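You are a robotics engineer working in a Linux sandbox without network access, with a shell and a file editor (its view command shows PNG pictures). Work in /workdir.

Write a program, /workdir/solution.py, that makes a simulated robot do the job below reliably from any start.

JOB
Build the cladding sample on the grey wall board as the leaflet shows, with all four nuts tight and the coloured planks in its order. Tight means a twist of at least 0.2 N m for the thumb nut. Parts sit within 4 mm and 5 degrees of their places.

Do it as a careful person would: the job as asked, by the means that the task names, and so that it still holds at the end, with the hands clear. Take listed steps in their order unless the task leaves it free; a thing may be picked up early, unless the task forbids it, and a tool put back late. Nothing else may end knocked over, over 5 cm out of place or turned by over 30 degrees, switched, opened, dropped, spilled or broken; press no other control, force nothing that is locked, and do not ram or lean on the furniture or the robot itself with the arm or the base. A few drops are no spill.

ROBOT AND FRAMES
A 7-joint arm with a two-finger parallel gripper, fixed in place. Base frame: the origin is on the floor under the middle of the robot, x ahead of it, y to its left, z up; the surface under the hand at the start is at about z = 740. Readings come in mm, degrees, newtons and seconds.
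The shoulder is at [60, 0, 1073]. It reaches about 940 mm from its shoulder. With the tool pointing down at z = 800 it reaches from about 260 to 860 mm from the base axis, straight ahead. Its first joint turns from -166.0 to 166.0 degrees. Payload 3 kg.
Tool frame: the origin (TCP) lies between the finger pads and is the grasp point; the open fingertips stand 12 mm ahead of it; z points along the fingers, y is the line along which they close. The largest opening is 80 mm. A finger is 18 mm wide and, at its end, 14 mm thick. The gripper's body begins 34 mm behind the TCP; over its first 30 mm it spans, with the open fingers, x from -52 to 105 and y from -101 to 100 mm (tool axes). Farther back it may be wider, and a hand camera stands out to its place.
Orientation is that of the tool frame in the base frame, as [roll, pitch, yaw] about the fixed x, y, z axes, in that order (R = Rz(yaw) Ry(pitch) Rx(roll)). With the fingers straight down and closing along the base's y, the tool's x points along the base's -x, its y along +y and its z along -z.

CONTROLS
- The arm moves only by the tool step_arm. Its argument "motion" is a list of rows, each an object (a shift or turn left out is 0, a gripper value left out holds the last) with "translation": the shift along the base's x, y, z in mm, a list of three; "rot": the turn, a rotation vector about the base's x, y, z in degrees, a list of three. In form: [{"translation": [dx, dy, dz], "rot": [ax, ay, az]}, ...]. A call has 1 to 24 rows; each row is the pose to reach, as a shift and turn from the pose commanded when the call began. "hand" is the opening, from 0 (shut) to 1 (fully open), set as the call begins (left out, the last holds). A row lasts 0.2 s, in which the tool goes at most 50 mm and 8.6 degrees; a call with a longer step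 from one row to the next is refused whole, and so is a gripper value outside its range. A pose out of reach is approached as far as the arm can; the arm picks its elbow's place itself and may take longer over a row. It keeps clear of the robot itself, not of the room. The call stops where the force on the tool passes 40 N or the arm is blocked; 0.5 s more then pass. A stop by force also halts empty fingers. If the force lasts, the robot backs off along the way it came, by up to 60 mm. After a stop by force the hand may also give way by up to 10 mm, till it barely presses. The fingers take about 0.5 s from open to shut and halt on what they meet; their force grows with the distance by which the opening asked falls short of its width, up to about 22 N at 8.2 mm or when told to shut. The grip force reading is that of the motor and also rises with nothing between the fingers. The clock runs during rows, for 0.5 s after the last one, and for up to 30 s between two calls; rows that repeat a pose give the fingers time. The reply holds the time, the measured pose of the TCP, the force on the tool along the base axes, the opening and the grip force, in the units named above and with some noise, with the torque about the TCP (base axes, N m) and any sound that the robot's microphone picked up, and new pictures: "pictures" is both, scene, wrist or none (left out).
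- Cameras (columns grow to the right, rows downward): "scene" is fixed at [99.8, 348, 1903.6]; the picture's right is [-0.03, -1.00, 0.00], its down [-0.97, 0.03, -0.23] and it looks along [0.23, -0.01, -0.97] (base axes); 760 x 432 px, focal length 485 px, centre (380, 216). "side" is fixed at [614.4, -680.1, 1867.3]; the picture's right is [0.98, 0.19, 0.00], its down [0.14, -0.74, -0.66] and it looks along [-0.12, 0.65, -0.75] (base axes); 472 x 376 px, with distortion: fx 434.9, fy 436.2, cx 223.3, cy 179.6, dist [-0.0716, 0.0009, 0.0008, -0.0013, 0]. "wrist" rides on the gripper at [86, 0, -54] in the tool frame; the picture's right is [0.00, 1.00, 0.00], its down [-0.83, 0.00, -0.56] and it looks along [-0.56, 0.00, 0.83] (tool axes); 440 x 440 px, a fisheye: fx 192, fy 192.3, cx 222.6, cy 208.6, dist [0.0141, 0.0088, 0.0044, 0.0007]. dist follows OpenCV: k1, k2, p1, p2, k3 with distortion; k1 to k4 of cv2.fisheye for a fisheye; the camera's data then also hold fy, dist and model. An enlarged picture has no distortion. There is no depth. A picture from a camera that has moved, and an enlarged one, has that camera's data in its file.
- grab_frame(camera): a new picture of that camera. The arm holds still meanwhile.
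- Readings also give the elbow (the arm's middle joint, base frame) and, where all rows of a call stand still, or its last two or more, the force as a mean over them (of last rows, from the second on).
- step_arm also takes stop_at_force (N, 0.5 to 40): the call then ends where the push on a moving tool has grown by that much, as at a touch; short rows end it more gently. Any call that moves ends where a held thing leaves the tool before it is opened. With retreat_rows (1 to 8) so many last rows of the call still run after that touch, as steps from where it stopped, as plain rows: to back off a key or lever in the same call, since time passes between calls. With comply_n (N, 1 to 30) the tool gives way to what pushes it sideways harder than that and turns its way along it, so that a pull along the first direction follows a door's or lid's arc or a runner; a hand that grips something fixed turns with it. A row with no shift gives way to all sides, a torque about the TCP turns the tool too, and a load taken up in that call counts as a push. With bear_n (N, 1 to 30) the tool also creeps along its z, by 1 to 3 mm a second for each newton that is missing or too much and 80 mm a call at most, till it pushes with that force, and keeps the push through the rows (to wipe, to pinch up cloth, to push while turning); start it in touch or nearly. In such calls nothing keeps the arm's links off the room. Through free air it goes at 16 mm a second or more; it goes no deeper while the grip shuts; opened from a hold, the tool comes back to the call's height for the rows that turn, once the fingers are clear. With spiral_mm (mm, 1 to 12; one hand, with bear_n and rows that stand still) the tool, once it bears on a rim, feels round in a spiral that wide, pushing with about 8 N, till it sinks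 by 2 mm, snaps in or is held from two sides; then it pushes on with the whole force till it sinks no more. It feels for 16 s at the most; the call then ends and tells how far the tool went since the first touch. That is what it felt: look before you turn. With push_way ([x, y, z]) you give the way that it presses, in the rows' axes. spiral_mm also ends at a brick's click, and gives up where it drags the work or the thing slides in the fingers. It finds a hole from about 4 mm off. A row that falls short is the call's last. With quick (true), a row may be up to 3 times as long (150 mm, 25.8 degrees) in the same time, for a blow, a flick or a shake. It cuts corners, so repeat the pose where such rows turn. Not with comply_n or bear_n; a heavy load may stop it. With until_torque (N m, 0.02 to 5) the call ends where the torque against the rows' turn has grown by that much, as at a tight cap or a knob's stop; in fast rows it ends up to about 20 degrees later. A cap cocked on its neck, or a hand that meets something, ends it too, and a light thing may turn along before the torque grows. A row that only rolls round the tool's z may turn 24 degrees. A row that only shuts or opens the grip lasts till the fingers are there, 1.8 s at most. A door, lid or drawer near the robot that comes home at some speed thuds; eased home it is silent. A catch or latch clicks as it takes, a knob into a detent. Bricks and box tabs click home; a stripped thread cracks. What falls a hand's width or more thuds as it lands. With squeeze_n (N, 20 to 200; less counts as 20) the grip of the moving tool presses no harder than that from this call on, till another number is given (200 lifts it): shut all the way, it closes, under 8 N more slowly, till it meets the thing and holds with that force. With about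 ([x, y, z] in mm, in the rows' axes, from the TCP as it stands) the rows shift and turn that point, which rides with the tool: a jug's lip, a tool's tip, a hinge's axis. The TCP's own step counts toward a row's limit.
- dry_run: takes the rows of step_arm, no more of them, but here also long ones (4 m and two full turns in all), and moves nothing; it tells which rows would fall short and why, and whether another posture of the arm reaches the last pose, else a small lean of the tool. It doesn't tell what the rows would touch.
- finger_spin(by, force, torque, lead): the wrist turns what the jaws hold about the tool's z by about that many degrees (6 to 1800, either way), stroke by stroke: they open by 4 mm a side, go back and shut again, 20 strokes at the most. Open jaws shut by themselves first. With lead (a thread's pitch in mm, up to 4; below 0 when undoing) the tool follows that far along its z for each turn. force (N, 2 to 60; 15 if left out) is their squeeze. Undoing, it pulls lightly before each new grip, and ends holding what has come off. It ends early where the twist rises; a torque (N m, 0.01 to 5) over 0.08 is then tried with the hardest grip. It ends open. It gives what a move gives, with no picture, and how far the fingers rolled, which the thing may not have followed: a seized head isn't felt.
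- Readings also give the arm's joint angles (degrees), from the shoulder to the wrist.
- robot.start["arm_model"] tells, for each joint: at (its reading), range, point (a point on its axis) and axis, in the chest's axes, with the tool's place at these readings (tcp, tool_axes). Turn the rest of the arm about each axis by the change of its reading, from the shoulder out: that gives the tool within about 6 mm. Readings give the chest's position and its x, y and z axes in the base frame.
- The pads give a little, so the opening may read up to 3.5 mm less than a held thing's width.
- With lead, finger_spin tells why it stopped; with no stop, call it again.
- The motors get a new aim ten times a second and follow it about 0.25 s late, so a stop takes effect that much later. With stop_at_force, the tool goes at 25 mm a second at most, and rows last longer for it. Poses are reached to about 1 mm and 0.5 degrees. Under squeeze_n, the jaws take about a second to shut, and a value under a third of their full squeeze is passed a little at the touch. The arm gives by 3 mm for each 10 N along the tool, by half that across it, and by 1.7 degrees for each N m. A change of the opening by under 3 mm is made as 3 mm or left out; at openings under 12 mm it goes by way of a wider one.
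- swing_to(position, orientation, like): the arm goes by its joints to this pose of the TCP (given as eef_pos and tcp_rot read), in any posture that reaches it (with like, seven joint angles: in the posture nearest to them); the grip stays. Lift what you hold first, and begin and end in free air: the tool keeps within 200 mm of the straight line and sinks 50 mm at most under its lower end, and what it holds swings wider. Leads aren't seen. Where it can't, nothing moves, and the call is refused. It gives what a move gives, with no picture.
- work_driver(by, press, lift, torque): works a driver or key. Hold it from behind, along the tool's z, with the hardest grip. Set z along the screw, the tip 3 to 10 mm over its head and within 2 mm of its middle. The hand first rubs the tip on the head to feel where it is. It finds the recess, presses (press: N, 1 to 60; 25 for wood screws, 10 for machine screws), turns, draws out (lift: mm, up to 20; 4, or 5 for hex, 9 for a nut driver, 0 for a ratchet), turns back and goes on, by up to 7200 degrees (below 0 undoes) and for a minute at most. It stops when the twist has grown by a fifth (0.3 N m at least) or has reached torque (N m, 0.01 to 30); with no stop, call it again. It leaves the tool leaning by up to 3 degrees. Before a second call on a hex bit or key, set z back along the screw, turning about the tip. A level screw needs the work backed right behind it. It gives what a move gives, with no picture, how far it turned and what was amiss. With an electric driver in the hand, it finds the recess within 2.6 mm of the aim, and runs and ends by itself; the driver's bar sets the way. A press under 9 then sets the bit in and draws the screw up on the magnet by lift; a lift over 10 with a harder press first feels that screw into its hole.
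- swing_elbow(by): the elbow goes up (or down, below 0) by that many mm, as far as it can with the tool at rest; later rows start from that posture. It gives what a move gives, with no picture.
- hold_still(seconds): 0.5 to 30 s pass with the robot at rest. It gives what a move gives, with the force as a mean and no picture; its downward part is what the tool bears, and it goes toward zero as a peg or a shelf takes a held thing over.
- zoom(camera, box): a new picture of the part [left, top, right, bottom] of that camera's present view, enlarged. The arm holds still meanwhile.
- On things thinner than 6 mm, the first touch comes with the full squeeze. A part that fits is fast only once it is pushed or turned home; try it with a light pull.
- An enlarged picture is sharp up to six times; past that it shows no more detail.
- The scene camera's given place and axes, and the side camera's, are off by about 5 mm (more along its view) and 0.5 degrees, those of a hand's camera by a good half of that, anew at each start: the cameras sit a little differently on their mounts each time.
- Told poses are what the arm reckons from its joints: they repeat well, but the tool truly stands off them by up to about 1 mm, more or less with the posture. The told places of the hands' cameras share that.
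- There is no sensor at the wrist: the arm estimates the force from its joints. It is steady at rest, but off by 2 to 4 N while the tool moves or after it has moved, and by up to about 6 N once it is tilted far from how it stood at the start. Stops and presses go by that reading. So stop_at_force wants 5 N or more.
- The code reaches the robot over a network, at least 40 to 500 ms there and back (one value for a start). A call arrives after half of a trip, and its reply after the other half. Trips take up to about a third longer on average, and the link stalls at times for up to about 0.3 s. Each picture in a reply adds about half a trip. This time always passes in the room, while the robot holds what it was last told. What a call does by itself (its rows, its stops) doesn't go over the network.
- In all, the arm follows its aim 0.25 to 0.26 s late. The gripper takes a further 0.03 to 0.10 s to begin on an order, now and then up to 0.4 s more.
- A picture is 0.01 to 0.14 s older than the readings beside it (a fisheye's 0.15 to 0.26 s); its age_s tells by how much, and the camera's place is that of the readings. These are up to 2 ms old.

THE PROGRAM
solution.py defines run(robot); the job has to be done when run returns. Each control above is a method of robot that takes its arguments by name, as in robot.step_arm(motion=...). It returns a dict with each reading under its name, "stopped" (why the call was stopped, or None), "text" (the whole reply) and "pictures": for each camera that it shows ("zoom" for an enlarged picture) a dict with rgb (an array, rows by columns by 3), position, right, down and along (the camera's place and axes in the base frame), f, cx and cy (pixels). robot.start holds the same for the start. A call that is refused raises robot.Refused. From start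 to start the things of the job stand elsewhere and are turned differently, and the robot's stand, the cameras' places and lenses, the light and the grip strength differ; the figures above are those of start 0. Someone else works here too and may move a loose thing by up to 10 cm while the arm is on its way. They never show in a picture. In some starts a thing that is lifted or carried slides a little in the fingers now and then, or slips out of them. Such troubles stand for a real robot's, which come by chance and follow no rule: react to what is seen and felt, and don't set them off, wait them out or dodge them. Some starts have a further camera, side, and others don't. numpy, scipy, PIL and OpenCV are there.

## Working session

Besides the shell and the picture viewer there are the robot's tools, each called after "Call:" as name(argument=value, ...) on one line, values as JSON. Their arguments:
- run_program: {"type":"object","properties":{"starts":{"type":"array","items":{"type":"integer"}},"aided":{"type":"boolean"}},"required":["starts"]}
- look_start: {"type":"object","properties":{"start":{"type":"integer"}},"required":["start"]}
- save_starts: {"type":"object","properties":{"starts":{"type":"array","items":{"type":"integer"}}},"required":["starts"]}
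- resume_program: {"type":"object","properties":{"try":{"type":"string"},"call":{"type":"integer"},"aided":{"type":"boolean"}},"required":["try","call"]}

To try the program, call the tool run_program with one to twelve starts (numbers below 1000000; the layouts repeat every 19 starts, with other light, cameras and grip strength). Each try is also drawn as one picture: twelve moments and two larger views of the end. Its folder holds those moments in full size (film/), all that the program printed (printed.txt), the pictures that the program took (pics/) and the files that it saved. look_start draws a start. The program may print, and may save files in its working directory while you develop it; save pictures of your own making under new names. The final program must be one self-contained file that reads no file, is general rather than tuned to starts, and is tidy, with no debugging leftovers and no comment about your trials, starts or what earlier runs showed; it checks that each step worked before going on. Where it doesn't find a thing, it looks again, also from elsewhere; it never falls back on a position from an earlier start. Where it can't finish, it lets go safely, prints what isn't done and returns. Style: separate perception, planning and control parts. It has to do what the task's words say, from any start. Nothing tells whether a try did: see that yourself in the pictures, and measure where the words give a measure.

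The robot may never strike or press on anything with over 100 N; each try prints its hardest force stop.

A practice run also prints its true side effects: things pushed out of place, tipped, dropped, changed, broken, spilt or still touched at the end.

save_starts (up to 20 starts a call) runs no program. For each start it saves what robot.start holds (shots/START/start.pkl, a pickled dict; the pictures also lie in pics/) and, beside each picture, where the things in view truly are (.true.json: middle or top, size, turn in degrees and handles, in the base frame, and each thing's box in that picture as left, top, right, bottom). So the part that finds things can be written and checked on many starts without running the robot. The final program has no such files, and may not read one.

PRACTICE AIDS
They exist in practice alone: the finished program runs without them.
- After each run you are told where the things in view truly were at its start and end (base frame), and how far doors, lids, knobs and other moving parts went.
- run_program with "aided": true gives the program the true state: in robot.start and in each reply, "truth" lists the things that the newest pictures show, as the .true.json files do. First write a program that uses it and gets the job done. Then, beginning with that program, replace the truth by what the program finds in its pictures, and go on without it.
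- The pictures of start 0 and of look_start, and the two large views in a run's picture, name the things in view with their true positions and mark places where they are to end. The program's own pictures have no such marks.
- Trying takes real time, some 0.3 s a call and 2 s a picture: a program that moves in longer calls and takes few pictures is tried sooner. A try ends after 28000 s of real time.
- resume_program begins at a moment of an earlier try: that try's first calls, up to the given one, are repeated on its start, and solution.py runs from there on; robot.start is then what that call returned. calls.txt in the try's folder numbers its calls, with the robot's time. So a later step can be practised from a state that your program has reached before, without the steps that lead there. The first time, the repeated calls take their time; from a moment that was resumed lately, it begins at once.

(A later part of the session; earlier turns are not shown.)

```bash
cd /workdir; for s in 63 66 68 70 71; do echo == $s; grep -a -B4 -A14 "INJECT drop nut" runs/034_start$s/events.log | cut -c1-170; done; cat src/26_strays.py
```

```text
== 63
[340 722s] close thumb nut d[-0.1 0.0 0.0 -0.1] sup0.91 n172
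[340 722s] plan thumb nut seat c0.1 tilt-0 tw37 s0.01 w27 p6.0 at 265.4 270.9 740.0 0.0 303.7 334.8 784.0 -43.5 cpu0.2
[343 730s] feel False off[0.1 -0.3 0.6] w38.4
[345 734s] feel False off[0.2 -0.3 0.1] w26.2
[349 740s] INJECT drop nut
[351 743s] SETBACK the nut slipped (injected) at 274.8 270.7 826.9 -0.1 -28.2 -0.0
[352 745s] feel False off[-0.3 -0.2 0.1] w0.0
[370 773s] round at 270.8 270.7 740.0
[370 773s] FOUND thumb nut m0.05 mid[316.0 161.7 750.4] up[-5.4 0.0 -8.4] stands False cpu2.3
[372 782s] take_in cpu0.8 missing ['thumb nut']
[375 789s] take_in cpu1.3 missing ['thumb nut']
[378 796s] take_in cpu1.4 missing ['thumb nut']
[380 801s] take_in cpu1.0 missing ['thumb nut']
[382 807s] take_in cpu0.7 missing ['thumb nut']
[385 812s] take_in cpu0.9 missing ['thumb nut']
[388 821s] take_in cpu1.2 missing ['thumb nut']
[391 831s] take_in cpu2.1 missing ['thumb nut']
[404 851s] round at 423.1 446.2 740.0
[404 851s] FOUND thumb nut m0.31 mid[538.1 448.2 851.3] up[-7.1 -0.0 -7.1] stands False cpu2.5
== 66
[339 632s] close thumb nut d[-0.2 -0.1 0.0 -0.4] sup0.90 n172
[339 632s] plan thumb nut seat c0.2 tilt-0 tw147 s0.00 w27 p6.0 at 409.7 219.5 740.0 -0.6 553.0 277.7 784.0 171.8 cpu0.2
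[342 639s] feel False off[-0.8 -0.5 -0.4] w39.2
[344 642s] feel False off[-0.4 -0.4 0.2] w26.4
[348 648s] INJECT drop nut
[350 651s] SETBACK the nut slipped (injected) at 506.0 249.0 876.3 -27.9 -1.6 6.0
[351 652s] feel False off[-0.2 0.4 -0.2] w0.0
[366 674s] round at 505.6 252.9 740.0
[366 674s] FOUND thumb nut m0.47 mid[539.0 186.2 773.6] up[-10.0 -0.0 -0.0] stands False cpu3.7
[378 691s] round at 539.0 186.2 740.0
[378 691s] FOUND thumb nut m0.46 mid[542.1 181.4 769.5] up[-10.0 -0.0 0.0] stands False cpu3.6
[380 698s] take_in cpu0.9 missing ['thumb nut']
[382 704s] take_in cpu1.3 missing ['thumb nut']
[384 708s] take_in cpu1.7 missing ['thumb nut']
[386 713s] take_in cpu1.4 missing ['thumb nut']
[388 718s] take_in cpu0.7 missing ['thumb nut']
[391 723s] take_in cpu0.9 missing ['thumb nut']
[395 732s] take_in cpu1.4 missing ['thumb nut']
[400 744s] take_in cpu1.8 missing ['thumb nut']
== 68
[322 552s] close thumb nut d[-0.3 0.5 0.0 -0.6] sup0.90 n171
[322 552s] plan thumb nut seat c0.1 tilt-0 tw49 s0.00 w27 p6.0 at 204.9 393.8 740.0 -0.9 388.8 367.0 784.0 -72.8 cpu0.2
[325 559s] feel False off[-0.1 -0.0 -0.9] w39.3
[327 562s] feel False off[0.4 -0.5 -0.4] w26.3
[331 566s] INJECT drop nut
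[333 569s] SETBACK the nut slipped (injected) at 196.9 389.0 826.7 -13.7 24.3 -0.9
[334 570s] feel False off[-0.1 -0.4 -0.5] w0.0
[351 592s] round at 200.3 390.9 740.0
[351 592s] FOUND thumb nut m0.33 mid[220.9 335.9 743.3] up[-5.1 0.0 -8.6] stands False cpu3.3
[353 600s] take_in cpu0.8 missing ['thumb nut']
[357 608s] take_in cpu1.3 missing ['thumb nut']
[359 612s] take_in cpu1.5 missing ['thumb nut']
[361 616s] take_in cpu1.3 missing ['thumb nut']
[365 624s] take_in cpu0.7 missing ['thumb nut']
[367 627s] take_in cpu0.9 missing ['thumb nut']
[370 634s] take_in cpu1.4 missing ['thumb nut']
[374 644s] take_in cpu2.0 missing ['thumb nut']
[390 662s] round at 506.8 479.9 740.0
[390 662s] FOUND thumb nut m0.38 mid[620.7 494.2 838.6] up[-8.8 0.0 -4.7] stands False cpu3.4
== 70
[382 647s] close thumb nut d[-0.0 0.3 0.0 -0.3] sup0.92 n172
[382 647s] plan thumb nut seat c0.1 tilt-0 tw8 s0.00 w27 p6.0 at 286.3 289.5 740.0 -0.1 336.0 353.2 784.0 -15.1 cpu0.2
[385 654s] feel False off[-0.3 0.3 0.7] w39.2
[387 657s] feel False off[-0.3 0.1 0.7] w26.4
[391 662s] INJECT drop nut
[393 665s] SETBACK the nut slipped (injected) at 310.0 314.5 845.4 -18.9 6.8 20.6
[394 666s] feel False off[-0.1 0.2 -0.3] w0.0
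[409 684s] round at 310.5 317.4 740.0
[409 684s] FOUND thumb nut m0.58 mid[312.3 241.2 748.5] up[-0.0 -0.0 10.0] stands True cpu2.9
[423 701s] round at 312.3 241.2 740.0
[423 701s] FOUND thumb nut m0.33 mid[354.1 167.5 763.9] up[-9.9 0.0 -1.0] stands False cpu2.8
[426 708s] take_in cpu0.8 missing ['thumb nut']
[430 716s] take_in cpu1.4 missing ['thumb nut']
[433 722s] take_in cpu1.9 missing ['thumb nut']
[435 727s] take_in cpu1.1 missing ['thumb nut']
[439 734s] take_in cpu0.7 missing ['thumb nut']
[441 738s] take_in cpu1.0 missing ['thumb nut']
[444 745s] take_in cpu1.4 missing ['thumb nut']
[447 754s] take_in cpu2.2 missing ['thumb nut']
== 71
[448 820s] close thumb nut d[-0.2 -0.2 0.0 -0.3] sup0.93 n172
[448 820s] plan thumb nut seat c0.2 tilt-0 tw89 s0.00 w27 p6.0 at 51.6 455.5 740.0 -0.3 397.4 280.8 784.0 -135.2 cpu0.2
[451 828s] feel False off[-0.1 -0.8 0.0] w38.8
[453 830s] feel False off[-0.1 -0.1 0.2] w26.4
[458 838s] INJECT drop nut
[460 841s] SETBACK the nut slipped (injected) at 110.8 419.0 877.5 -27.4 -19.9 -3.7
[461 842s] feel False off[0.2 -0.1 -0.3] w0.0
[477 866s] round at 108.2 422.9 740.0
[477 866s] FOUND thumb nut None cpu0.9
[480 875s] take_in cpu0.8 missing ['thumb nut']
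[484 883s] take_in cpu1.4 missing ['thumb nut']
[487 889s] take_in cpu1.5 missing ['thumb nut']
[489 894s] take_in cpu1.1 missing ['thumb nut']
[491 899s] take_in cpu0.7 missing ['thumb nut']
[494 904s] take_in cpu0.8 missing ['thumb nut']
[498 913s] take_in cpu1.4 missing ['thumb nut']
[501 922s] take_in cpu1.5 missing ['red plank', 'thumb nut']
[515 940s] round at 289.6 403.5 740.0
[515 940s] FOUND thumb nut m0.40 mid[246.4 421.3 799.8] up[-1.6 0.0 9.9] stands False cpu2.3


# ======================================================================================
# Perception: finding a fallen part, however it lies
# ======================================================================================

ANY_WAY = (10.0,) * 6
CORE_RADIUS = 48.0
BEFORE_PRINT = (0, 0, 30, 0, 0, 30)


def seen_from_above(shape, up, most, radius=np.inf):
    """Some edge points, about the shape's middle, and their tangents, as they show from above."""
    points, tangents = shape.outline(shape.middle + 250.0 * up)
    near = np.flatnonzero(np.abs(points - shape.middle).max(1) < radius)
    chosen = near[np.linspace(0, len(near) - 1, min(most, len(near))).astype(int)]
    return points[chosen] - shape.middle, tangents[chosen]


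@functools.cache
def core_templates(kind):
    """The middle stretch of a part's edges, turned every way, as (turn, points, tangents)."""
    templates = []
    for up in sphere(200):
        if bearing(up) % 360.0 < 360.0 / kind.turns + 5.0:
            points, tangents = seen_from_above(kind.shape, up, 60, CORE_RADIUS)
            turns = (turn('z', yaw) @ turn_between(up, UP) for yaw in range(0, 360, 12))
            templates += [(way, transform(way, points), transform(way, tangents)) for way in turns]
    return templates


def unexplained_edges(view, known, scale):
    """The view's edge response, without the edges of the known things."""
    explained = np.zeros((EDGE_BINS, *view.rgb.shape[:2]), np.uint8)
    for pose, shape in known:
        points, tangents = visible_edges(view.without_screens(), shape, pose)
        pixels, normals = view.normals(transform(pose, points), tangents @ pose[:3, :3].T)
        columns, rows = np.round(pixels).astype(int).T
        explained[(edge_bins(normals) + [[-1], [0], [1]]) % EDGE_BINS, rows, columns] = 1
    width = 2 * round(3.0 * scale) + 3
    disc = cv2.getStructuringElement(cv2.MORPH_ELLIPSE, (width, width))
    return view.response(max(1, round(scale))) * [1 - cv2.dilate(one, disc) for one in explained]


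def shown_in_most(views, images, points, share):
    return points[np.mean([view.at(image, points) for view, image in zip(views, images)], axis=0) > share]


class EdgeCloud:
    """For each direction and each cell of the space about some points, how well several views
    agree that an edge runs there."""

    CELL = 2.0
    DIRECTIONS = sphere(56)[:28]

    def __init__(self, views, edges, points):
        self.low = points.min(0) - 8.0
        counts = self._cells(points.max(0) + 8.0)
        cells, each = tuple(self._cells(points).T), np.arange(len(points))
        responses = [view.at(one, points) for view, one in zip(views, edges)]
        self.values = np.zeros((len(self.DIRECTIONS), *counts), np.uint8)
        self.smooth = np.zeros_like(self.values)
        for values, smooth, along in zip(self.values, self.smooth, self.DIRECTIONS):
            agreed = np.mean([response[edge_bins(view.normals(points, along)[1]), each]
                              for view, response in zip(views, responses)], axis=0)
            values[cells] = 255.0 * agreed ** 2
            smooth[:] = ndimage.uniform_filter(ndimage.maximum_filter(values, 2), 2, origin=-1)

    def _cells(self, points):
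        return np.round((points - self.low) / self.CELL).astype(int)

    def _bins(self, tangents):
        return np.abs(tangents @ self.DIRECTIONS.T).argmax(-1)

    def scan(self, kind):
        """For each way that the part may be turned its best rough pose; the best ones first."""
        cell = 2 * self.CELL
        border = int(1.8 * min(kind.shape.radius, CORE_RADIUS) / cell) + 2
        coarse = np.array([ndimage.maximum_filter(one, 4)[::2, ::2, ::2].copy() for one in self.values])
        density = ndimage.gaussian_filter(coarse.max(0) ** 2.0, border / 4.0, mode='constant')
        places = np.column_stack(np.unravel_index(np.argsort(-density, None)[:5000], density.shape))
        coarse = np.pad(coarse, [(0, 0)] + 3 * [(border, border)])
        starts, found = (places + border) @ coarse.strides[1:], []
        for way, points, tangents in core_templates(kind):
            offsets = np.column_stack([self._bins(tangents), np.round(points / cell).astype(int)])
            sums = coarse.take((offsets @ coarse.strides)[:, None] + starts).sum(0, dtype=np.uint16)
            found.append((int(sums.max()), moved_to(way, self.low + cell * places[sums.argmax()])))
        return [pose @ shift(*-kind.shape.middle) for _, pose in sorted(found, key=lambda f: -f[0])]

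    def _scores(self, poses, points, tangents):
        turned = poses[:, :3, :3].transpose(0, 2, 1)
        cells = self._cells(points @ turned + poses[:, None, :3, 3])
        inside = ((cells >= 0) & (cells < self.values.shape[1:])).all(2)
        cells[~inside] = 0
        return (self.smooth[(self._bins(tangents @ turned), *cells.transpose(2, 0, 1))] * inside).mean(1)

    def climb(self, shape, pose):
        """Betters a rough pose, by one shift or turn at a time. Gives the score and the pose."""
        points, tangents = seen_from_above(shape, pose[2, :3], 160)
        pose = pose @ shift(*shape.middle)
        spans = max(6.0, 1.5 * (shape.radius - CORE_RADIUS)), 6.0, 6.0, 14.0, 12.0, 12.0
        for scale, axis in itertools.product((1.0, 1.0, 0.5, 0.3), (5, 4, 1, 2, 3, 0)):
            values = scale * spans[axis] * np.linspace(-1, 1, 1 + 2 * int(max(12.0, spans[axis] / 1.5)))
            poses = np.array([pose @ nudge(value * np.eye(6)[axis]) for value in values])
            scores = self._scores(poses, points, tangents) - 0.02 * np.abs(values)
            pose = poses[scores.argmax()]
        return scores.max(), pose @ shift(*-shape.middle)


def distinct(shape, poses, apart):
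    """The poses that do not fill nearly the same space as an earlier one."""
    taken = []
    for pose in poses:
        corners = transform(pose, shape.corners)
        if all(np.linalg.norm(corners[:, None] - other, axis=2).min(1).max() > apart for other in taken):
            taken.append(corners)
            yield pose


def plainest(kind, pose):
    """Of the poses in which the part looks the same the plainest; quite level, and on the table,
    if it nearly is."""
    shape = kind.shape
    if kind.two_faced and pose[2, 2] < 0.0:
        pose = pose @ about(shape.middle, turn('y', 180.0))
    if kind is NUTS:
        lean = np.degrees(np.arccos(np.clip(pose[2, 2], -1.0, 1.0)))
        pose = flat(*pose[:3, 3], bearing(pose[:3, 2])) @ turn('y', lean)
    face = pose[:3, :3] @ np.round(pose[2, :3])
    level = about(transform(pose, shape.middle), turn_between(face, UP)) @ pose
    if shape.stray(pose, level) > 2.5 or angle_between(pose, level) > 5.0:
        return pose
    height = transform(level, shape.skin)[:, 2].min() - TABLE_Z
    return raised(level, -height) if height < 3.0 else level


def rough_poses(wholes, views, kind, centre, span, known):
    """The poses in which the part best accounts for the edges of its paint that no known thing does."""
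    shape = kind.shape
    paints = [cv2.dilate(Overhead(whole).paints[kind.paint], np.ones((5, 5))) for whole in wholes]
    edges = [unexplained_edges(view, known, view.scale(centre + 30.0 * UP)) for view in views]
    any_edges, layer = [one.max(0) for one in edges], centre + grid(span, EdgeCloud.CELL)
    points = np.vstack([
        shown_in_most(views, any_edges, shown_in_most(wholes, paints, layer + height * UP, 0.55), 0.35)
        for height in np.arange(1.0, 150.0, EdgeCloud.CELL)])
    for pose, other in known:
        grown = other.hull + ([(-3, 3, -3, 3, -3, 0.5)] + [BEFORE_PRINT] * (other is LEAFLET))
        points = points[~blocks_hold(grown, transform(inverse(pose), points))]
    if len(points) < 20:
        return []
    cloud = EdgeCloud(views, edges, points)
    scanned = itertools.islice(distinct(shape, cloud.scan(kind), 6.0), 40)
    climbed = sorted((cloud.climb(shape, pose) for pose in scanned), key=lambda option: -option[0])
    return list(itertools.islice(distinct(shape, [pose for _, pose in climbed], 2.5), 6))


def lookalikes(kind, pose):
    """The poses that fill much the same space with the part turned over."""
    turns = [turn('x', 180.0), turn('y', 180.0), turn('z', 180.0)] + [turn('x', 90.0), turn('x', -90.0)]
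    return [pose @ about(kind.shape.middle, one) for one in turns]


def find_fallen(pairs, table, kind, centre, span, known):
    """The part that best fits pairs of whole and close views from several sides, in any pose
    within span of the centre; or None. The known things are given as (pose, shape)."""
    shape, (wholes, closes) = kind.shape, zip(*pairs)
    is_long = shape.radius > 100.0
    views = closes + wholes if is_long else closes
    solids = [(pose, other.solids) for pose, other in known]
    screens = [(pose, other.hull) for pose, other in known]
    walls = Boxes(solids + [(table.pose, [(-2000, 2000, -2000, 2000, -100, 0)])])

    def fitted(pose):
        near = [screen for screen in screens if Boxes([screen]).gap(Boxes([(pose, shape.hull)]), 80.0) < 80.0]
        fit = fit_pose(views, shape, pose, ANY_WAY, screens=near, slack=3.0)
        sunk = -Boxes([(fit.pose, shape.solids)]).gap(walls)
        match = fit.support * min(1.0, fit.count / (70.0 * len(views))) - 0.03 * max(0.0, sunk - 3.0)
        return Part(kind, fit.pose, match, closes[0].scale(centre))

    poses = rough_poses(wholes, wholes if is_long else closes, kind, centre, span, known)
    poses += [part.pose for whole in wholes[::2] for part in find_parts(Overhead(whole, screens), table, [kind])]
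    best = max(map(fitted, poses), key=lambda part: part.match, default=None)
    for _ in range(3 if best else 0):
        former, others = best, map(fitted, [best.pose] + lookalikes(kind, best.pose))
        best = max(best, *others, key=lambda part: part.match)
        if best.match < former.match + 0.02:
            break
    return best and replace(best, pose=plainest(kind, best.pose))


def unexplained_paint(view, table, kind, solids):
    """The places on the table where a whole wrist picture shows this kind's paint, although no
    known thing is there."""
    overhead = Overhead(view, [(pose, blocks + (-5, 5, -5, 5, 0, 3)) for pose, blocks in solids])
    shown = ndimage.uniform_filter(overhead.layer(kind.paint, 12.0), 6) > 0.6
    labels, count = ndimage.label(shown & table.holds(overhead.points, 10.0) & overhead.is_near(overhead.points))
    return [overhead.points[labels == label].mean(0) for label in range(1, count + 1)]
```

```bash
cd /workdir; ls runs/034_start63 | head -20; ls runs/034_start63/film; python3 - <<'E'
import cv2,glob,numpy as np
ims=[]
for s in (63,70,71):
    im=cv2.imread(f'runs/034_start{s}/film.png'); print(im.shape); h=im.shape[0]
    ims.append(im)
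cv2.imwrite('pics/a.png',ims[0])
E
```

```text
calls.log
calls.txt
events.log
film
film.png
pics
printed.txt
s0029.pkl
s0048.pkl
s0065.pkl
s0087.pkl
s0106.pkl
s0129.pkl
s0148.pkl
s0164.pkl
s0182.pkl
s0198.pkl
s0217.pkl
s0238.pkl
s0263.pkl
00_0s.png
01_40s.png
02_75s.png
03_116s.png
04_167s.png
05_232s.png
06_288s.png
07_419s.png
08_590s.png
09_773s.png
10_862s.png
11_995s.png
(1000, 1280, 3)
(1000, 1280, 3)
(1000, 1280, 3)
```

View /workdir/pics/a.png

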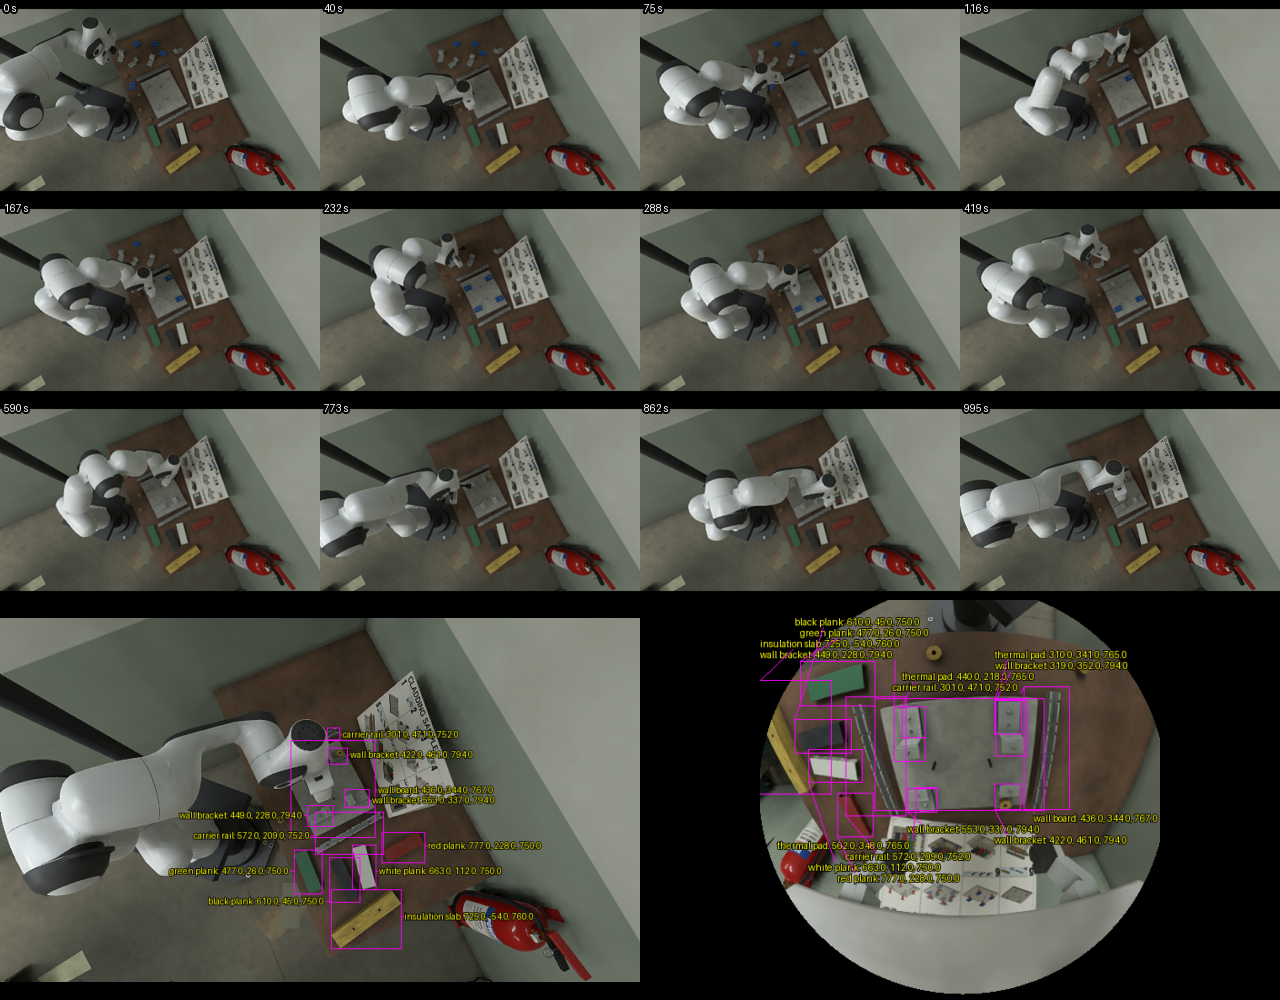

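```bash
cd /workdir; python3 - <<'E'
import cv2,glob,numpy as np
ims=[]
for s,lo in ((63,371),(70,424),(71,478)):
    fs=[f for f in sorted(glob.glob(f'runs/034_start{s}/v*_all.jpg')) if int(f.split('/v')[1][:4])>lo][:8]
    for f in (fs[0],fs[1],fs[3],fs[4]): ims.append(cv2.imread(f))
cv2.imwrite('pics/a.png',np.vstack([np.hstack(ims[i:i+4]) for i in (0,4,8)]))
E
```

```text
(no output)
```

View /workdir/pics/a.png

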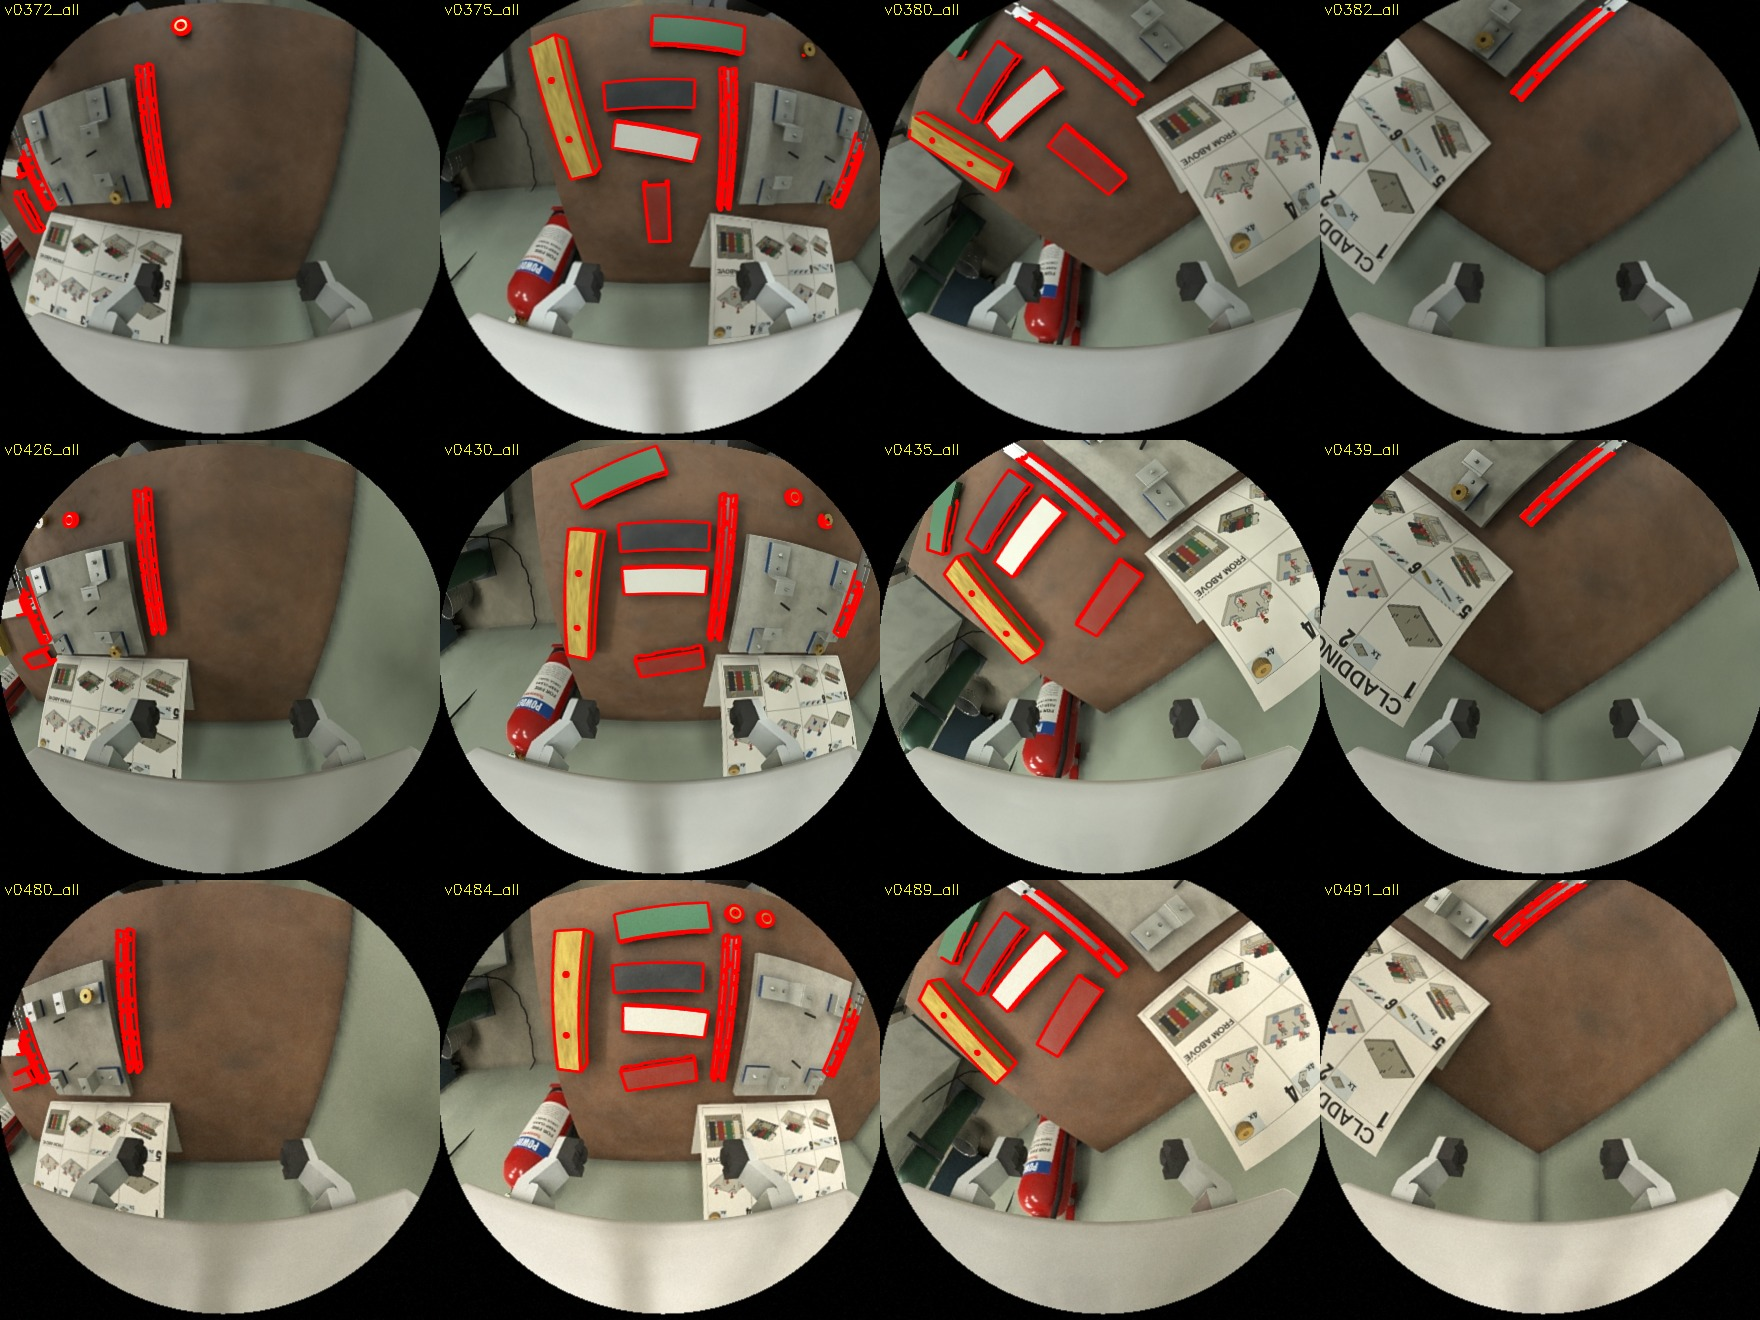

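```bash
cd /workdir; cat dev/rv.py; cat dev/rs.py; cat dev/ff.py; ls runs/034_start73 | grep -E "v0(47|48|49)" | head -30; sed -n 1,355p src/10_shapes.py | grep -n "NUT\|def \|class " | head -70
```

```text
"""rv.py size cols run:call[:idx] ... -> round views, cropped round the overlay"""
import sys,glob,cv2,numpy as np
sz,cols=int(sys.argv[1]),int(sys.argv[2]); ims=[]
for a in sys.argv[3:]:
    r,n,*ix=a.split(':'); 
    fs=sorted(glob.glob(f'/workdir/runs/{r if "_" in r else "033_start"+r}/v*_round0b.jpg')); f=min((f for f in fs if int(f.split('/v')[-1][:4])>=int(n)),key=lambda f:int(f.split('/v')[-1][:4]))
    for i in (ix[0] if ix else '02'):
        im=cv2.imread(f.replace('round0','round'+i)); red=(im[...,2]>200)&(im[...,1]<60)&(im[...,0]<60)
        if red.sum()>20:
            y,x=np.nonzero(red); c=np.array([np.median(x),np.median(y)]); h=int(max(np.ptp(np.percentile(x,(2,98))),np.ptp(np.percentile(y,(2,98))))*.65+14)
            im=cv2.getRectSubPix(im,(2*h,2*h),tuple(c))
        im=cv2.resize(im,(sz,sz),interpolation=cv2.INTER_CUBIC); cv2.putText(im,a,(3,12),0,.4,(0,255,255),1); ims.append(im)
ims+=[0*ims[0]]*(-len(ims)%cols)
cv2.imwrite('/workdir/pics/a.png',np.vstack([np.hstack(ims[i:i+cols]) for i in range(0,len(ims),cols)]))
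import spy
from lib import *
def tl(t): return 'incl%.0f roll%.0f tilt%.0f tw%.0f s%.2f'%(np.degrees(np.arccos(np.clip(-t[2,2],-1,1))),np.degrees(np.arcsin(t[2,1])),np.degrees(np.arcsin(t[2,0])),twist_of(t),strain([t])[0])
def rest(kind,up):
    arms=kind.shape.mass_centre-kind.shape.skin
    for st in np.r_[np.full(300,.7),np.geomspace(.7,.02,40)]:
        a=arms[(arms@up).argmax()]; up=unit(up-np.radians(st)*unit(a-(a@up)*up))
    return up
def lay(kind,pose):
    up=rest(kind,pose[2,:3]); m=transform(pose,kind.shape.middle)
    p=about(m,turn_between(pose[:3,:3]@up,UP))@pose
    return plainest(kind,raised(p,TABLE_Z-transform(p,kind.shape.skin)[:,2].min()))
if __name__=='__main__':
  for name,sn,Rs in (('thumb nut',235,[turn('x',180),turn('x',90)]),('bracket',130,[turn('y',90),turn('x',-148),turn('x',57)]),('rail',130,[turn('x',90),turn('x',180)]),('slab',130,[turn('x',90)]),('red plank',130,[turn('x',90),turn('x',180)]),('pad',47,[turn('y',90)])):
    import glob
    f=min(glob.glob('runs/031_start48/s*.pkl'),key=lambda f:abs(int(f[-8:-4])-sn))
    for Rr in Rs:
        b=spy.bench_of(pickle.load(open(f,'rb'))); k=spy.NAMES[name]; p=min(b.of_kind(k),key=lambda p:np.linalg.norm(p.middle-b.hub))
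        p.pose=lay(k,p.pose@about(k.shape.middle,Rr)); print(name,'up',p.pose[2,:3],'at',p.middle)
        for i in range(6):
            if p.stands: break
            t=time.process_time(); m=plan_rescue(b,p,[])
            if not m: print('   NONE'); break
            if isinstance(m,Drag):
                p.pose=lay(k,shift(*.6*m.slide)@about(p.middle,turn_between(UP,unit(m.slide)))@p.pose); print('   tip',tl(m.grip.tool),m.slide,'->',p.pose[2,:3]); continue
            p.pose=lay(k,m.target)
            print('   pick',tl(m.grip.tool),'w%d'%m.grip.width,'| lay',tl(m.target@inverse(m.grip.held)),'drop%.0f'%(transform(m.target,k.shape.skin)[:,2].min()-740),'up',m.target[2,:3],'->',p.pose[2,:3],'cpu%.1f'%(time.process_time()-t))
import lib,spy,glob,re
from lib import *
def case(run,n,kind,sn,centre):
    pairs=[(pickle.load(open(f'{run}/v{n:04d}_round{i}a.pkl','rb'))[0],pickle.load(open(f'{run}/v{n:04d}_round{i}b.pkl','rb'))[0]) for i in range(4)]
    b=spy.bench_of(pickle.load(open(f'{run}/s{sn:04d}.pkl','rb'))); k=spy.NAMES[kind]
    t=time.process_time(); f=find_fallen(pairs,b.table,k,centre,k.shape.radius+100,b.things())
    print(run[5:],n,kind,'cpu%.1f'%(time.process_time()-t),f and 'm%.2f mid %s up %s'%(f.match,spy.f2(f.middle),f.pose[2,:3]),flush=True)
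    return [cv2.resize(overlay(pairs[i][1],[(k.shape,f.pose)] if f else [],sc=1),(260,260),interpolation=cv2.INTER_AREA) for i in (0,2)]
def cases(run):
    for l in open(run+'/events.log'):
        m=re.match(r'\[(\d+) .*SETBACK',l)
        if m: sn=int(m[1])
        m=re.match(r'\[(\d+) .*round at (.*)',l)
        if m: c=np.array(m[2].split(),float)
        m=re.match(r'\[(\d+) .*FOUND (.*?) (m\d|m-|None)',l)
        if m: yield run,int(m[1]),m[2],sn,c
if __name__=='__main__':
    ims=[]
    for a in sys.argv[1:]:
        r,_,n=a.partition(':'); r='runs/'+(r if '_' in r else '033_start'+r); ims+=sum((case(*c) for c in cases(r) if not n or c[1]==min(x[1] for x in cases(r) if x[1]>=int(n))),[])
    sheet('/workdir/pics/a.png',ims,6)
v0477_round0a.jpg
v0477_round0a.pkl
v0477_round0b.jpg
v0477_round0b.pkl
v0477_round1a.jpg
v0477_round1a.pkl
v0477_round1b.jpg
v0477_round1b.pkl
v0477_round2a.jpg
v0477_round2a.pkl
v0477_round2b.jpg
v0477_round2b.pkl
v0477_round3a.jpg
v0477_round3a.pkl
v0477_round3b.jpg
v0477_round3b.pkl
v0491_all.jpg
v0491_all.pkl
v0491_round0a.jpg
v0491_round0a.pkl
v0491_round0b.jpg
v0491_round0b.pkl
v0491_round1a.jpg
v0491_round1a.pkl
v0491_round1b.jpg
v0491_round1b.pkl
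v0491_round2a.jpg
v0491_round2a.pkl
v0491_round2b.jpg
v0491_round2b.pkl
7:class Shape:
12:    def __init__(self, blocks=(), posts=(), bores=(), hull=None, rounding=0.0, spacing=2.0):
26:    def stray(self, first, second):
32:    def skin(self):
37:    def fills(self, points, grow=0.0):
46:    def _fixed_edges(self):
75:    def outline(self, eye):
95:    def hides(self, points, eye):
110:class Group:
113:    def __init__(self, members):
119:    def outline(self, eye):
133:def blocks_hold(blocks, points, grow=0.0):
138:def blocks_hide(blocks, points, eye, grow=-0.05):
149:def _notched(length, notches, width):
158:def _slab(width):
163:def shape_in_grip(held, opening):
194:NUT = Shape(
220:class Kind:
241:    def is_long(self):
245:def _pinches_along(offsets, height, width):
250:def _holds(line, width, xs, ys, zs):
271:NUTS = Kind(
272:    'thumb nut', NUT, 'brass', count=4, turns=12,
294:KIT = [SLABS, *PLANKS, RAILS, BRACKETS, PADS, NUTS]
298:class Part:
307:    def solid(self):
311:    def middle(self):
315:    def is_upright(self):
319:    def stands(self):
323:    def overlaps(self, other):
327:def finger_blocks(opening):
336:class FingerMarks:
341:    def __init__(self, opening):
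349:    def outline(self, eye):
```

```bash
cd /workdir; sed -n 1,110p src/10_shapes.py; sed -n 145,355p src/10_shapes.py; python3 dev/rv.py 330 4 034_start73:477:0123 034_start73:491:0123 034_start73:1040:0123
```

```text
# ======================================================================================
# Shapes of the kit's parts and of the hand
# ======================================================================================


class Shape:
    """A part made of blocks (x0, x1, y0, y1, z0, z1) with rounded edges, upright posts
    (x, y, radius, z0, z1, chamfer) and bores (x, y, radius, z0, z1). The hull is the set of
    blocks that stands for it in collision checks."""

    def __init__(self, blocks=(), posts=(), bores=(), hull=None, rounding=0.0, spacing=2.0):
        self.blocks = np.array(blocks, float).reshape(-1, 6)
        self.posts, self.bores = list(posts), list(bores)
        around_posts = [(x - r, x + r, y - r, y + r, z0, z1) for x, y, r, z0, z1, _ in posts]
        pieces = np.array(list(blocks) + around_posts, float)
        self.mass_centre = np.average((pieces[:, 0::2] + pieces[:, 1::2]) / 2, axis=0,
                                      weights=np.prod(pieces[:, 1::2] - pieces[:, 0::2], axis=1))
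        self.hull = pieces if hull is None else np.array(hull, float)
        self.solids = self.blocks if len(self.blocks) else self.hull
        self.corners = np.vstack([block_corners(block) for block in self.hull])
        self.middle = (self.corners.min(0) + self.corners.max(0)) / 2
        self.radius = np.linalg.norm(self.corners - self.middle, axis=1).max()
        self.rounding, self.spacing = rounding, spacing

    def stray(self, first, second):
        """How far its farthest corner lies apart in two poses."""
        apart = transform(first, self.corners) - transform(second, self.corners)
        return float(np.linalg.norm(apart, axis=1).max())

    @cached_property
    def skin(self):
        """The points on which it can come to rest."""
        points = np.vstack([self._fixed_edges[0], *map(block_corners, self.blocks)])
        return points[ConvexHull(points).vertices]

    def fills(self, points, grow=0.0):
        """Which points lie in the shape, taken without its bores and hollows."""
        if len(self.blocks):
            return blocks_hold(self.hull, points, grow)
        return np.any([(np.linalg.norm(points[:, :2] - (x, y), axis=1) < radius + grow)
                       & (points[:, 2] > z0 - grow) & (points[:, 2] <= z1 + grow)
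                       for x, y, radius, z0, z1, _ in self.posts], axis=0)

    @cached_property
    def _fixed_edges(self):
        """Points on the creases and rims: place, tangent, and the normals of the two faces
        that meet there (zero where the edge is not rounded)."""
        rows = []
        quadrants = np.array([(-1, -1), (-1, 1), (1, -1), (1, 1)])
        for block, axis in itertools.product(self.blocks, range(3)):
            low, high = block[0::2], block[1::2]
            count = int((high[axis] - low[axis]) / self.spacing)
            along, one, other = np.roll(np.eye(3), -axis, axis=0)
            steps = low[axis] + (high[axis] - low[axis]) * (np.arange(count) + 0.5) / max(count, 1)
            for a, b in itertools.product((low, high), repeat=2):
                line = steps[:, None] * along + a * one + b * other
                filled = np.array([blocks_hold(self.blocks, line + 0.2 * (i * one + j * other))
                                   for i, j in quadrants]).T
                for point, around in zip(line, filled):
                    if around.sum() % 2:
                        i, j = -quadrants[around.argmax()] * (around.sum() == 1)
                        rows.append((point, along, i * one, j * other))
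        rims = [(x, y, r, z) for x, y, r, z0, z1 in self.bores for z in (z0, z1)]
        for x, y, r, z0, z1, chamfer in self.posts:
            rims += [(x, y, r, z0), (x, y, r - chamfer, z1)]
        for x, y, radius, z in rims:
            count = max(10, int(4 * np.pi * radius / self.spacing))
            for out in (direction(360.0 * i / count) for i in range(count)):
                rows.append(((x, y, z) + radius * out, np.cross(UP, out), 0 * UP, 0 * UP))
        rows = np.array(rows)
        _, first = np.unique(np.round(rows[:, 0], 1), axis=0, return_index=True)
        return rows[np.sort(first)].transpose(1, 0, 2)

    def outline(self, eye):
        """The edge points that an eye (in the part's frame) sees, with their tangents."""
        points, tangents, one, other = self._fixed_edges
        a, b = (((eye - points) * normal).sum(1, keepdims=True) for normal in (one, other))
        facing = unit(np.where(a * b > 0, one + other, np.abs(b) * one + np.abs(a) * other))
        points, tangents = [points], [tangents]
        inward = [self.rounding * (facing - one - other)]
        for x, y, radius, z0, z1, chamfer in self.posts:
            toward = eye - (x, y, eye[2])
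            spread = np.degrees(np.arccos(min(1.0, radius / max(np.linalg.norm(toward), 1e-6))))
            heights = np.arange(z0 + 1.0, z1 - 0.9 - 1.5 * chamfer, self.spacing / 2)
            for side in (-spread, spread):
                foot = (x, y, 0.0) + radius * direction(bearing(toward) + side)
                points.append(foot + heights[:, None] * UP)
                tangents.append(np.tile(UP, (len(heights), 1)))
                inward.append(np.zeros((len(heights), 3)))
        points, tangents, inward = np.vstack(points), np.vstack(tangents), np.vstack(inward)
        seen = ~self.hides(points, eye)
        return (points + inward)[seen], tangents[seen]

    def hides(self, points, eye):
        hidden = blocks_hide(self.blocks, points, eye)
        ray = eye - points
        rise = np.where(np.abs(ray[:, 2]) < 1e-6, 1e-6, ray[:, 2])
        for x, y, radius, z0, z1, chamfer in self.posts:
            faces = np.array([[z0 + 0.1], [z1 - 0.1 - 1.5 * chamfer]])
            ends = np.clip((faces - points[:, 2]) / rise, 0.0, 1.0)
            offset = points[:, :2] - (x, y)
            nearest = -(offset * ray[:, :2]).sum(1) / np.maximum((ray[:, :2] ** 2).sum(1), 1e-9)
            nearest = np.clip(nearest, ends.min(0), ends.max(0))
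            miss = np.linalg.norm(offset + nearest[:, None] * ray[:, :2], axis=1)
            hidden |= (ends[0] != ends[1]) & (miss < radius - 0.1)
        return hidden


class Group:
    leave = np.minimum(np.maximum(low, high).min(2), 1.0)
    return (enter < leave).any(1)


def _notched(length, notches, width):
    """The stretches of an edge of this length that lie between its notches."""
    cuts = sorted(side * x + half for x in notches for side in (-1, 1)
                  for half in (-width / 2, width / 2))
    cuts = [-length / 2] + cuts + [length / 2]
    return list(zip(cuts[0::2], cuts[1::2]))


@functools.cache
def _slab(width):
    return Shape(blocks=[(-130, 130, -width / 2, width / 2, 0, 40)],
                 bores=[(i * 55, 0, 4, 0, 40) for i in (-1, 1)])


def shape_in_grip(held, opening):
    """The soft slab is squeezed to the fingers' opening all along its length."""
    squeezed = held.kind is SLABS and abs(held.pose[1, 1]) > 0.9
    return _slab(round(2 * opening) / 2) if squeezed else held.kind.shape


TABLE_Z = 740.0
FULL_OPENING, FINGER_TIP = 80.0, 12.0
CORNERS = [(-1, 1), (1, 1), (-1, -1), (1, -1)]
STUD_X, STUD_Y, STUD_HEIGHT, STUD_PITCH = 90.0, 98.0, 24.0, 1.25
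BOARD_THICKNESS = 20.0
BRACKET_PIN = (0.0, -30.5, 40.0)
PLANK_PLACES = (-99.0, -33.0, 33.0, 99.0)

# The board's frame lies in its top face; every other part's lies under its middle.
BOARD = Shape(
    blocks=[(-150, 150, -125, 125, -BOARD_THICKNESS, 0)],
    posts=[(i * STUD_X, j * STUD_Y, 4, 0, STUD_HEIGHT, 1.2) for i, j in CORNERS]
    + [(i * STUD_X, j * 73, 3, 0, 17, 1.0) for i, j in CORNERS]
    + [(i * 55, 0, 3, 0, 34, 1.0) for i in (-1, 1)],
    rounding=1.0)
PAD = Shape(
    blocks=[(-20, 20, -29, 29, 0, 10)],
    bores=[(0, 9, 4.4, 0, 10), (0, -16, 3.5, 0, 10)],
    rounding=0.8)
BRACKET = Shape(
    blocks=[(-20, 20, -15.5, 42.5, 0, 4), (-20, 20, -19.5, -15.5, 0, 40),
            (-20, 20, -42.5, -19.5, 36, 40)],
    posts=[(0, -30.5, 3, 40, 49, 1.0)],
    bores=[(0, 22.5, 4.3, 0, 4), (0, -2.5, 3.3, 0, 4)],
    rounding=0.8)
NUT = Shape(
    posts=[(0, 0, 8, 0, 6, 0), (0, 0, 13.5, 6, 17, 0)],
    bores=[(0, 0, 4.3, 0, 17)],
    hull=[(-13, 13, -13, 13, 0, 17)])
SLAB = _slab(52.0)
RAIL = Shape(
    blocks=[(-140, 140, -11, 11, 0, 3)]
    + [(-140, 140, y, y + 3, 3, 14) for y in (-11, 8)]
    + [(x0, x1, y, y + 3, 14, 24) for y in (-11, 8)
       for x0, x1 in _notched(280, (10.5, 55.5, 76.5, 121.5), 5.4)],
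    bores=[(i * 90, 0, 4, 0, 3) for i in (-1, 1)],
    hull=[(-140, 140, -11, 11, 0, 24)])
PLANK = Shape(
    blocks=[(-75, 75, -24, 24, 17, 20)]
    + [(-75, 75, y, y + 3, 4, 17) for y in (-24, 21)]
    + [(x0, x1, y, y + 3, 0, 4) for y in (-24, 21) for x0, x1 in _notched(150, (45,), 26)],
    hull=[(-75, 75, -24, 24, 0, 20)])

# The leaflet's frame lies under the middle of its lower edge, with y up the leaning sheet.
LEAFLET = Shape(blocks=[(-213, 213, 0, 305, -2, 0)], hull=[(-216, 216, -3, 310, -260, 2)],
                spacing=4.0)
LEAFLET_LEAN = turn('x', 60.0)
DRAWING_MIDDLE, DRAWING_HALF = np.array([153.0, 67.0, 0.0]), np.array([45.5, 38.0, 0.0])


@dataclass(eq=False)
class Kind:
    """A kind of part. It looks the same in so many turns about its z, and also upside down if it
    is two-faced. On its way down it meets its pins or notches at the entry height over its seat.
    A pinch is a point of the upright part for the fingertips, the bearing along which they close,
    the width there, and how much worse it is than the best pinch. The holds serve when it lies
    any other way: a point, the closing line and the width. A press is a point on which the fingers
    can bear to drag it. On a soft part they close only by its give; on others they are told to shut."""

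    name: str
    shape: Shape
    paint: str
    count: int = 1
    turns: int = 2
    two_faced: bool = False
    entry: float = 0.0
    pinches: tuple = ()
    holds: tuple = ()
    presses: tuple = ()
    give: float = 0.0

    @property
    def is_long(self):
        return self.shape.radius > 70.0


def _pinches_along(offsets, height, width):
    return [((side * x, 0, height), 90, width, 2.0 * x / offsets[-1])
            for x in offsets for side in ((-1, 1) if x else (1,))]


def _holds(line, width, xs, ys, zs):
    return [(point, line, width) for point in itertools.product(xs, ys, zs)]


WALL_BOARD = Kind('wall board', BOARD, 'grey')
PADS = Kind(
    'pad', PAD, 'blue', count=4, turns=1, two_faced=True, entry=24.0,
    pinches=[((0, 0, 9), 0, 40, 0.0), ((0, -14, 9), 0, 40, 0.5), ((0, 14, 9), 0, 40, 0.5),
             ((0, 0, 9), 90, 58, 0.7), ((0, 0, 12), 0, 40, 1.5)],
    holds=_holds(ALONG, 40, [0], [0, -20, 20], [5, 9]) + _holds(ACROSS, 58, [0, -13, 13], [0], [5, 9])
    + _holds(UP, 10, [0, -13, 13], [0, -21, 21], [5]),
    presses=list(itertools.product((-7, 0, 7), (-15, 0, 15), (10,))))
BRACKETS = Kind(
    'bracket', BRACKET, 'grey', count=4, turns=1, entry=14.0,
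    pinches=[((0, -19, 28), 0, 40, 0.0), ((0, -31, 37), 0, 40, 2.0)]
    + [((0, -30.5, 48), yaw, 6, 6.0) for yaw in range(0, 180, 15)],
    holds=_holds(ALONG, 40, [0], [-17.5], [6, 20, 32]) + _holds(ALONG, 40, [0], [-31], [38])
    + _holds(ALONG, 40, [0], [0, 17, 33], [2]) + _holds(ACROSS, 4, [-13, 13], [-17.5], [15, 20, 25])
    + _holds(ACROSS, 62, [-12, 0, 12], [11.5], [2]) + _holds(ACROSS, 27, [-12, 0, 12], [-29], [38])
    + _holds(UP, 4, [-12, 12], [12, 33], [2]),
    presses=list(itertools.product((-7, 0, 7), (12, 22, 32), (4,))))
NUTS = Kind(
    'thumb nut', NUT, 'brass', count=4, turns=12,
    pinches=[((0, 0, 15), yaw, 27, 0.0) for yaw in range(0, 180, 30)],
    holds=[((0, 0, 11.5), direction(yaw), 27) for yaw in range(0, 180, 15)] + [((0, 0, 8.5), UP, 17)],
    presses=[(0, 0, 17)])
SLABS = Kind(
    'slab', SLAB, 'yellow', two_faced=True, entry=34.0, give=7.0,
    pinches=_pinches_along((0, 25, 60, 100), 28, 52),
    holds=_holds(ACROSS, 52, [0, -30, 30, -85, 85], [0], [26])
    + _holds(UP, 40, [0, -30, 30, -85, 85], [-8, 8], [20]),
    presses=list(itertools.product((-85, -25, 25, 85), (-13, 0, 13), (40,))))
RAILS = Kind(
    'rail', RAIL, 'grey', count=2, entry=9.0,
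    pinches=_pinches_along((0, 33, 66, 105, 128), 17, 22),
    holds=_holds(ACROSS, 22, [0, -33, 33, -66, 66, -100, 100], [0], [10, 16])
    + _holds(UP, 24, [0, -33, 33, -66, 66, -100, 100], [-3, 3], [12]))
PLANKS = [Kind(
    f'{paint} plank', PLANK, paint, entry=14.0,
    pinches=_pinches_along((0, 20, 45, 62), 17, 48),
    holds=_holds(ACROSS, 48, [0, -25, 25, -62, 62], [0], [8, 15])
    + _holds(UP, 20, [0, -20, 20, -66, 66], [-15, 15], [10]),
    presses=list(itertools.product((-50, -25, 0, 25, 50), (-8, 0, 8), (20,))))
    for paint in ('white', 'green', 'red', 'black')]
KIT = [SLABS, *PLANKS, RAILS, BRACKETS, PADS, NUTS]


@dataclass(eq=False)
class Part:
    """A part at a pose, with how well it matched and the pixels per mm it was seen at."""

    kind: Kind
    pose: np.ndarray
    match: float = 1.0
    detail: float = 0.0

    @property
    def solid(self):
        return self.pose, self.kind.shape.hull

    @property
    def middle(self):
        return transform(self.pose, self.kind.shape.middle)

    @property
    def is_upright(self):
        return self.pose[2, 2] > 0.9999

    @property
    def stands(self):
        """Whether it is upright on the table, as the parts are laid out."""
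        return self.is_upright and abs(self.pose[2, 3] - TABLE_Z) < 0.1

    def overlaps(self, other):
        return Boxes([self.solid]).gap(Boxes([other.solid])) < -2.0


def finger_blocks(opening):
    """The two fingers in the tool frame, as steps that thicken toward the hand."""
    steps = [(9.0, 14.0, -4, FINGER_TIP), (9.5, 16.5, -10, -4), (10.0, 20.0, -17, -10),
             (10.5, 26.5, -34, -17)]
    half = opening / 2
    return np.array([(-x, x, *sorted((side * half, side * (half + thickness))), z0, z1)
                     for side in (-1, 1) for x, thickness, z0, z1 in steps])


class FingerMarks:
    """The crisp edges of the two black finger pads, in the tool frame."""

    middle = np.zeros(3)

    def __init__(self, opening):
        lines = [((8.3, 2.0, 10.1), (8.3, 8.5, 10.1)), ((8.3, 9.5, -4.0), (8.3, 9.5, 8.6)),
                 ((-8.3, 2.0, -5.5), (-8.3, 7.0, -5.5)), ((-7.3, 8.05, -5.5), (5.3, 8.05, -5.5))]
        lines = np.array(lines) + (0, opening / 2, 0)
        lines = np.vstack([lines, lines * (1, -1, 1)])
        self.points = np.vstack([np.linspace(start, end, 10) for start, end in lines])
        self.tangents = np.repeat(unit(lines[:, 1] - lines[:, 0]), 10, axis=0)

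    def outline(self, eye):
        return self.points, self.tangents


PALM = np.array([(-22, 22, -102, 102, -42, -34), (-32, 32, -103, 103, -100, -42)], float)
HAND_BODY = np.vstack([PALM, (-58, 108, -60, 60, -110, -41), (-60, 60, -60, 60, -290, -100)])
```

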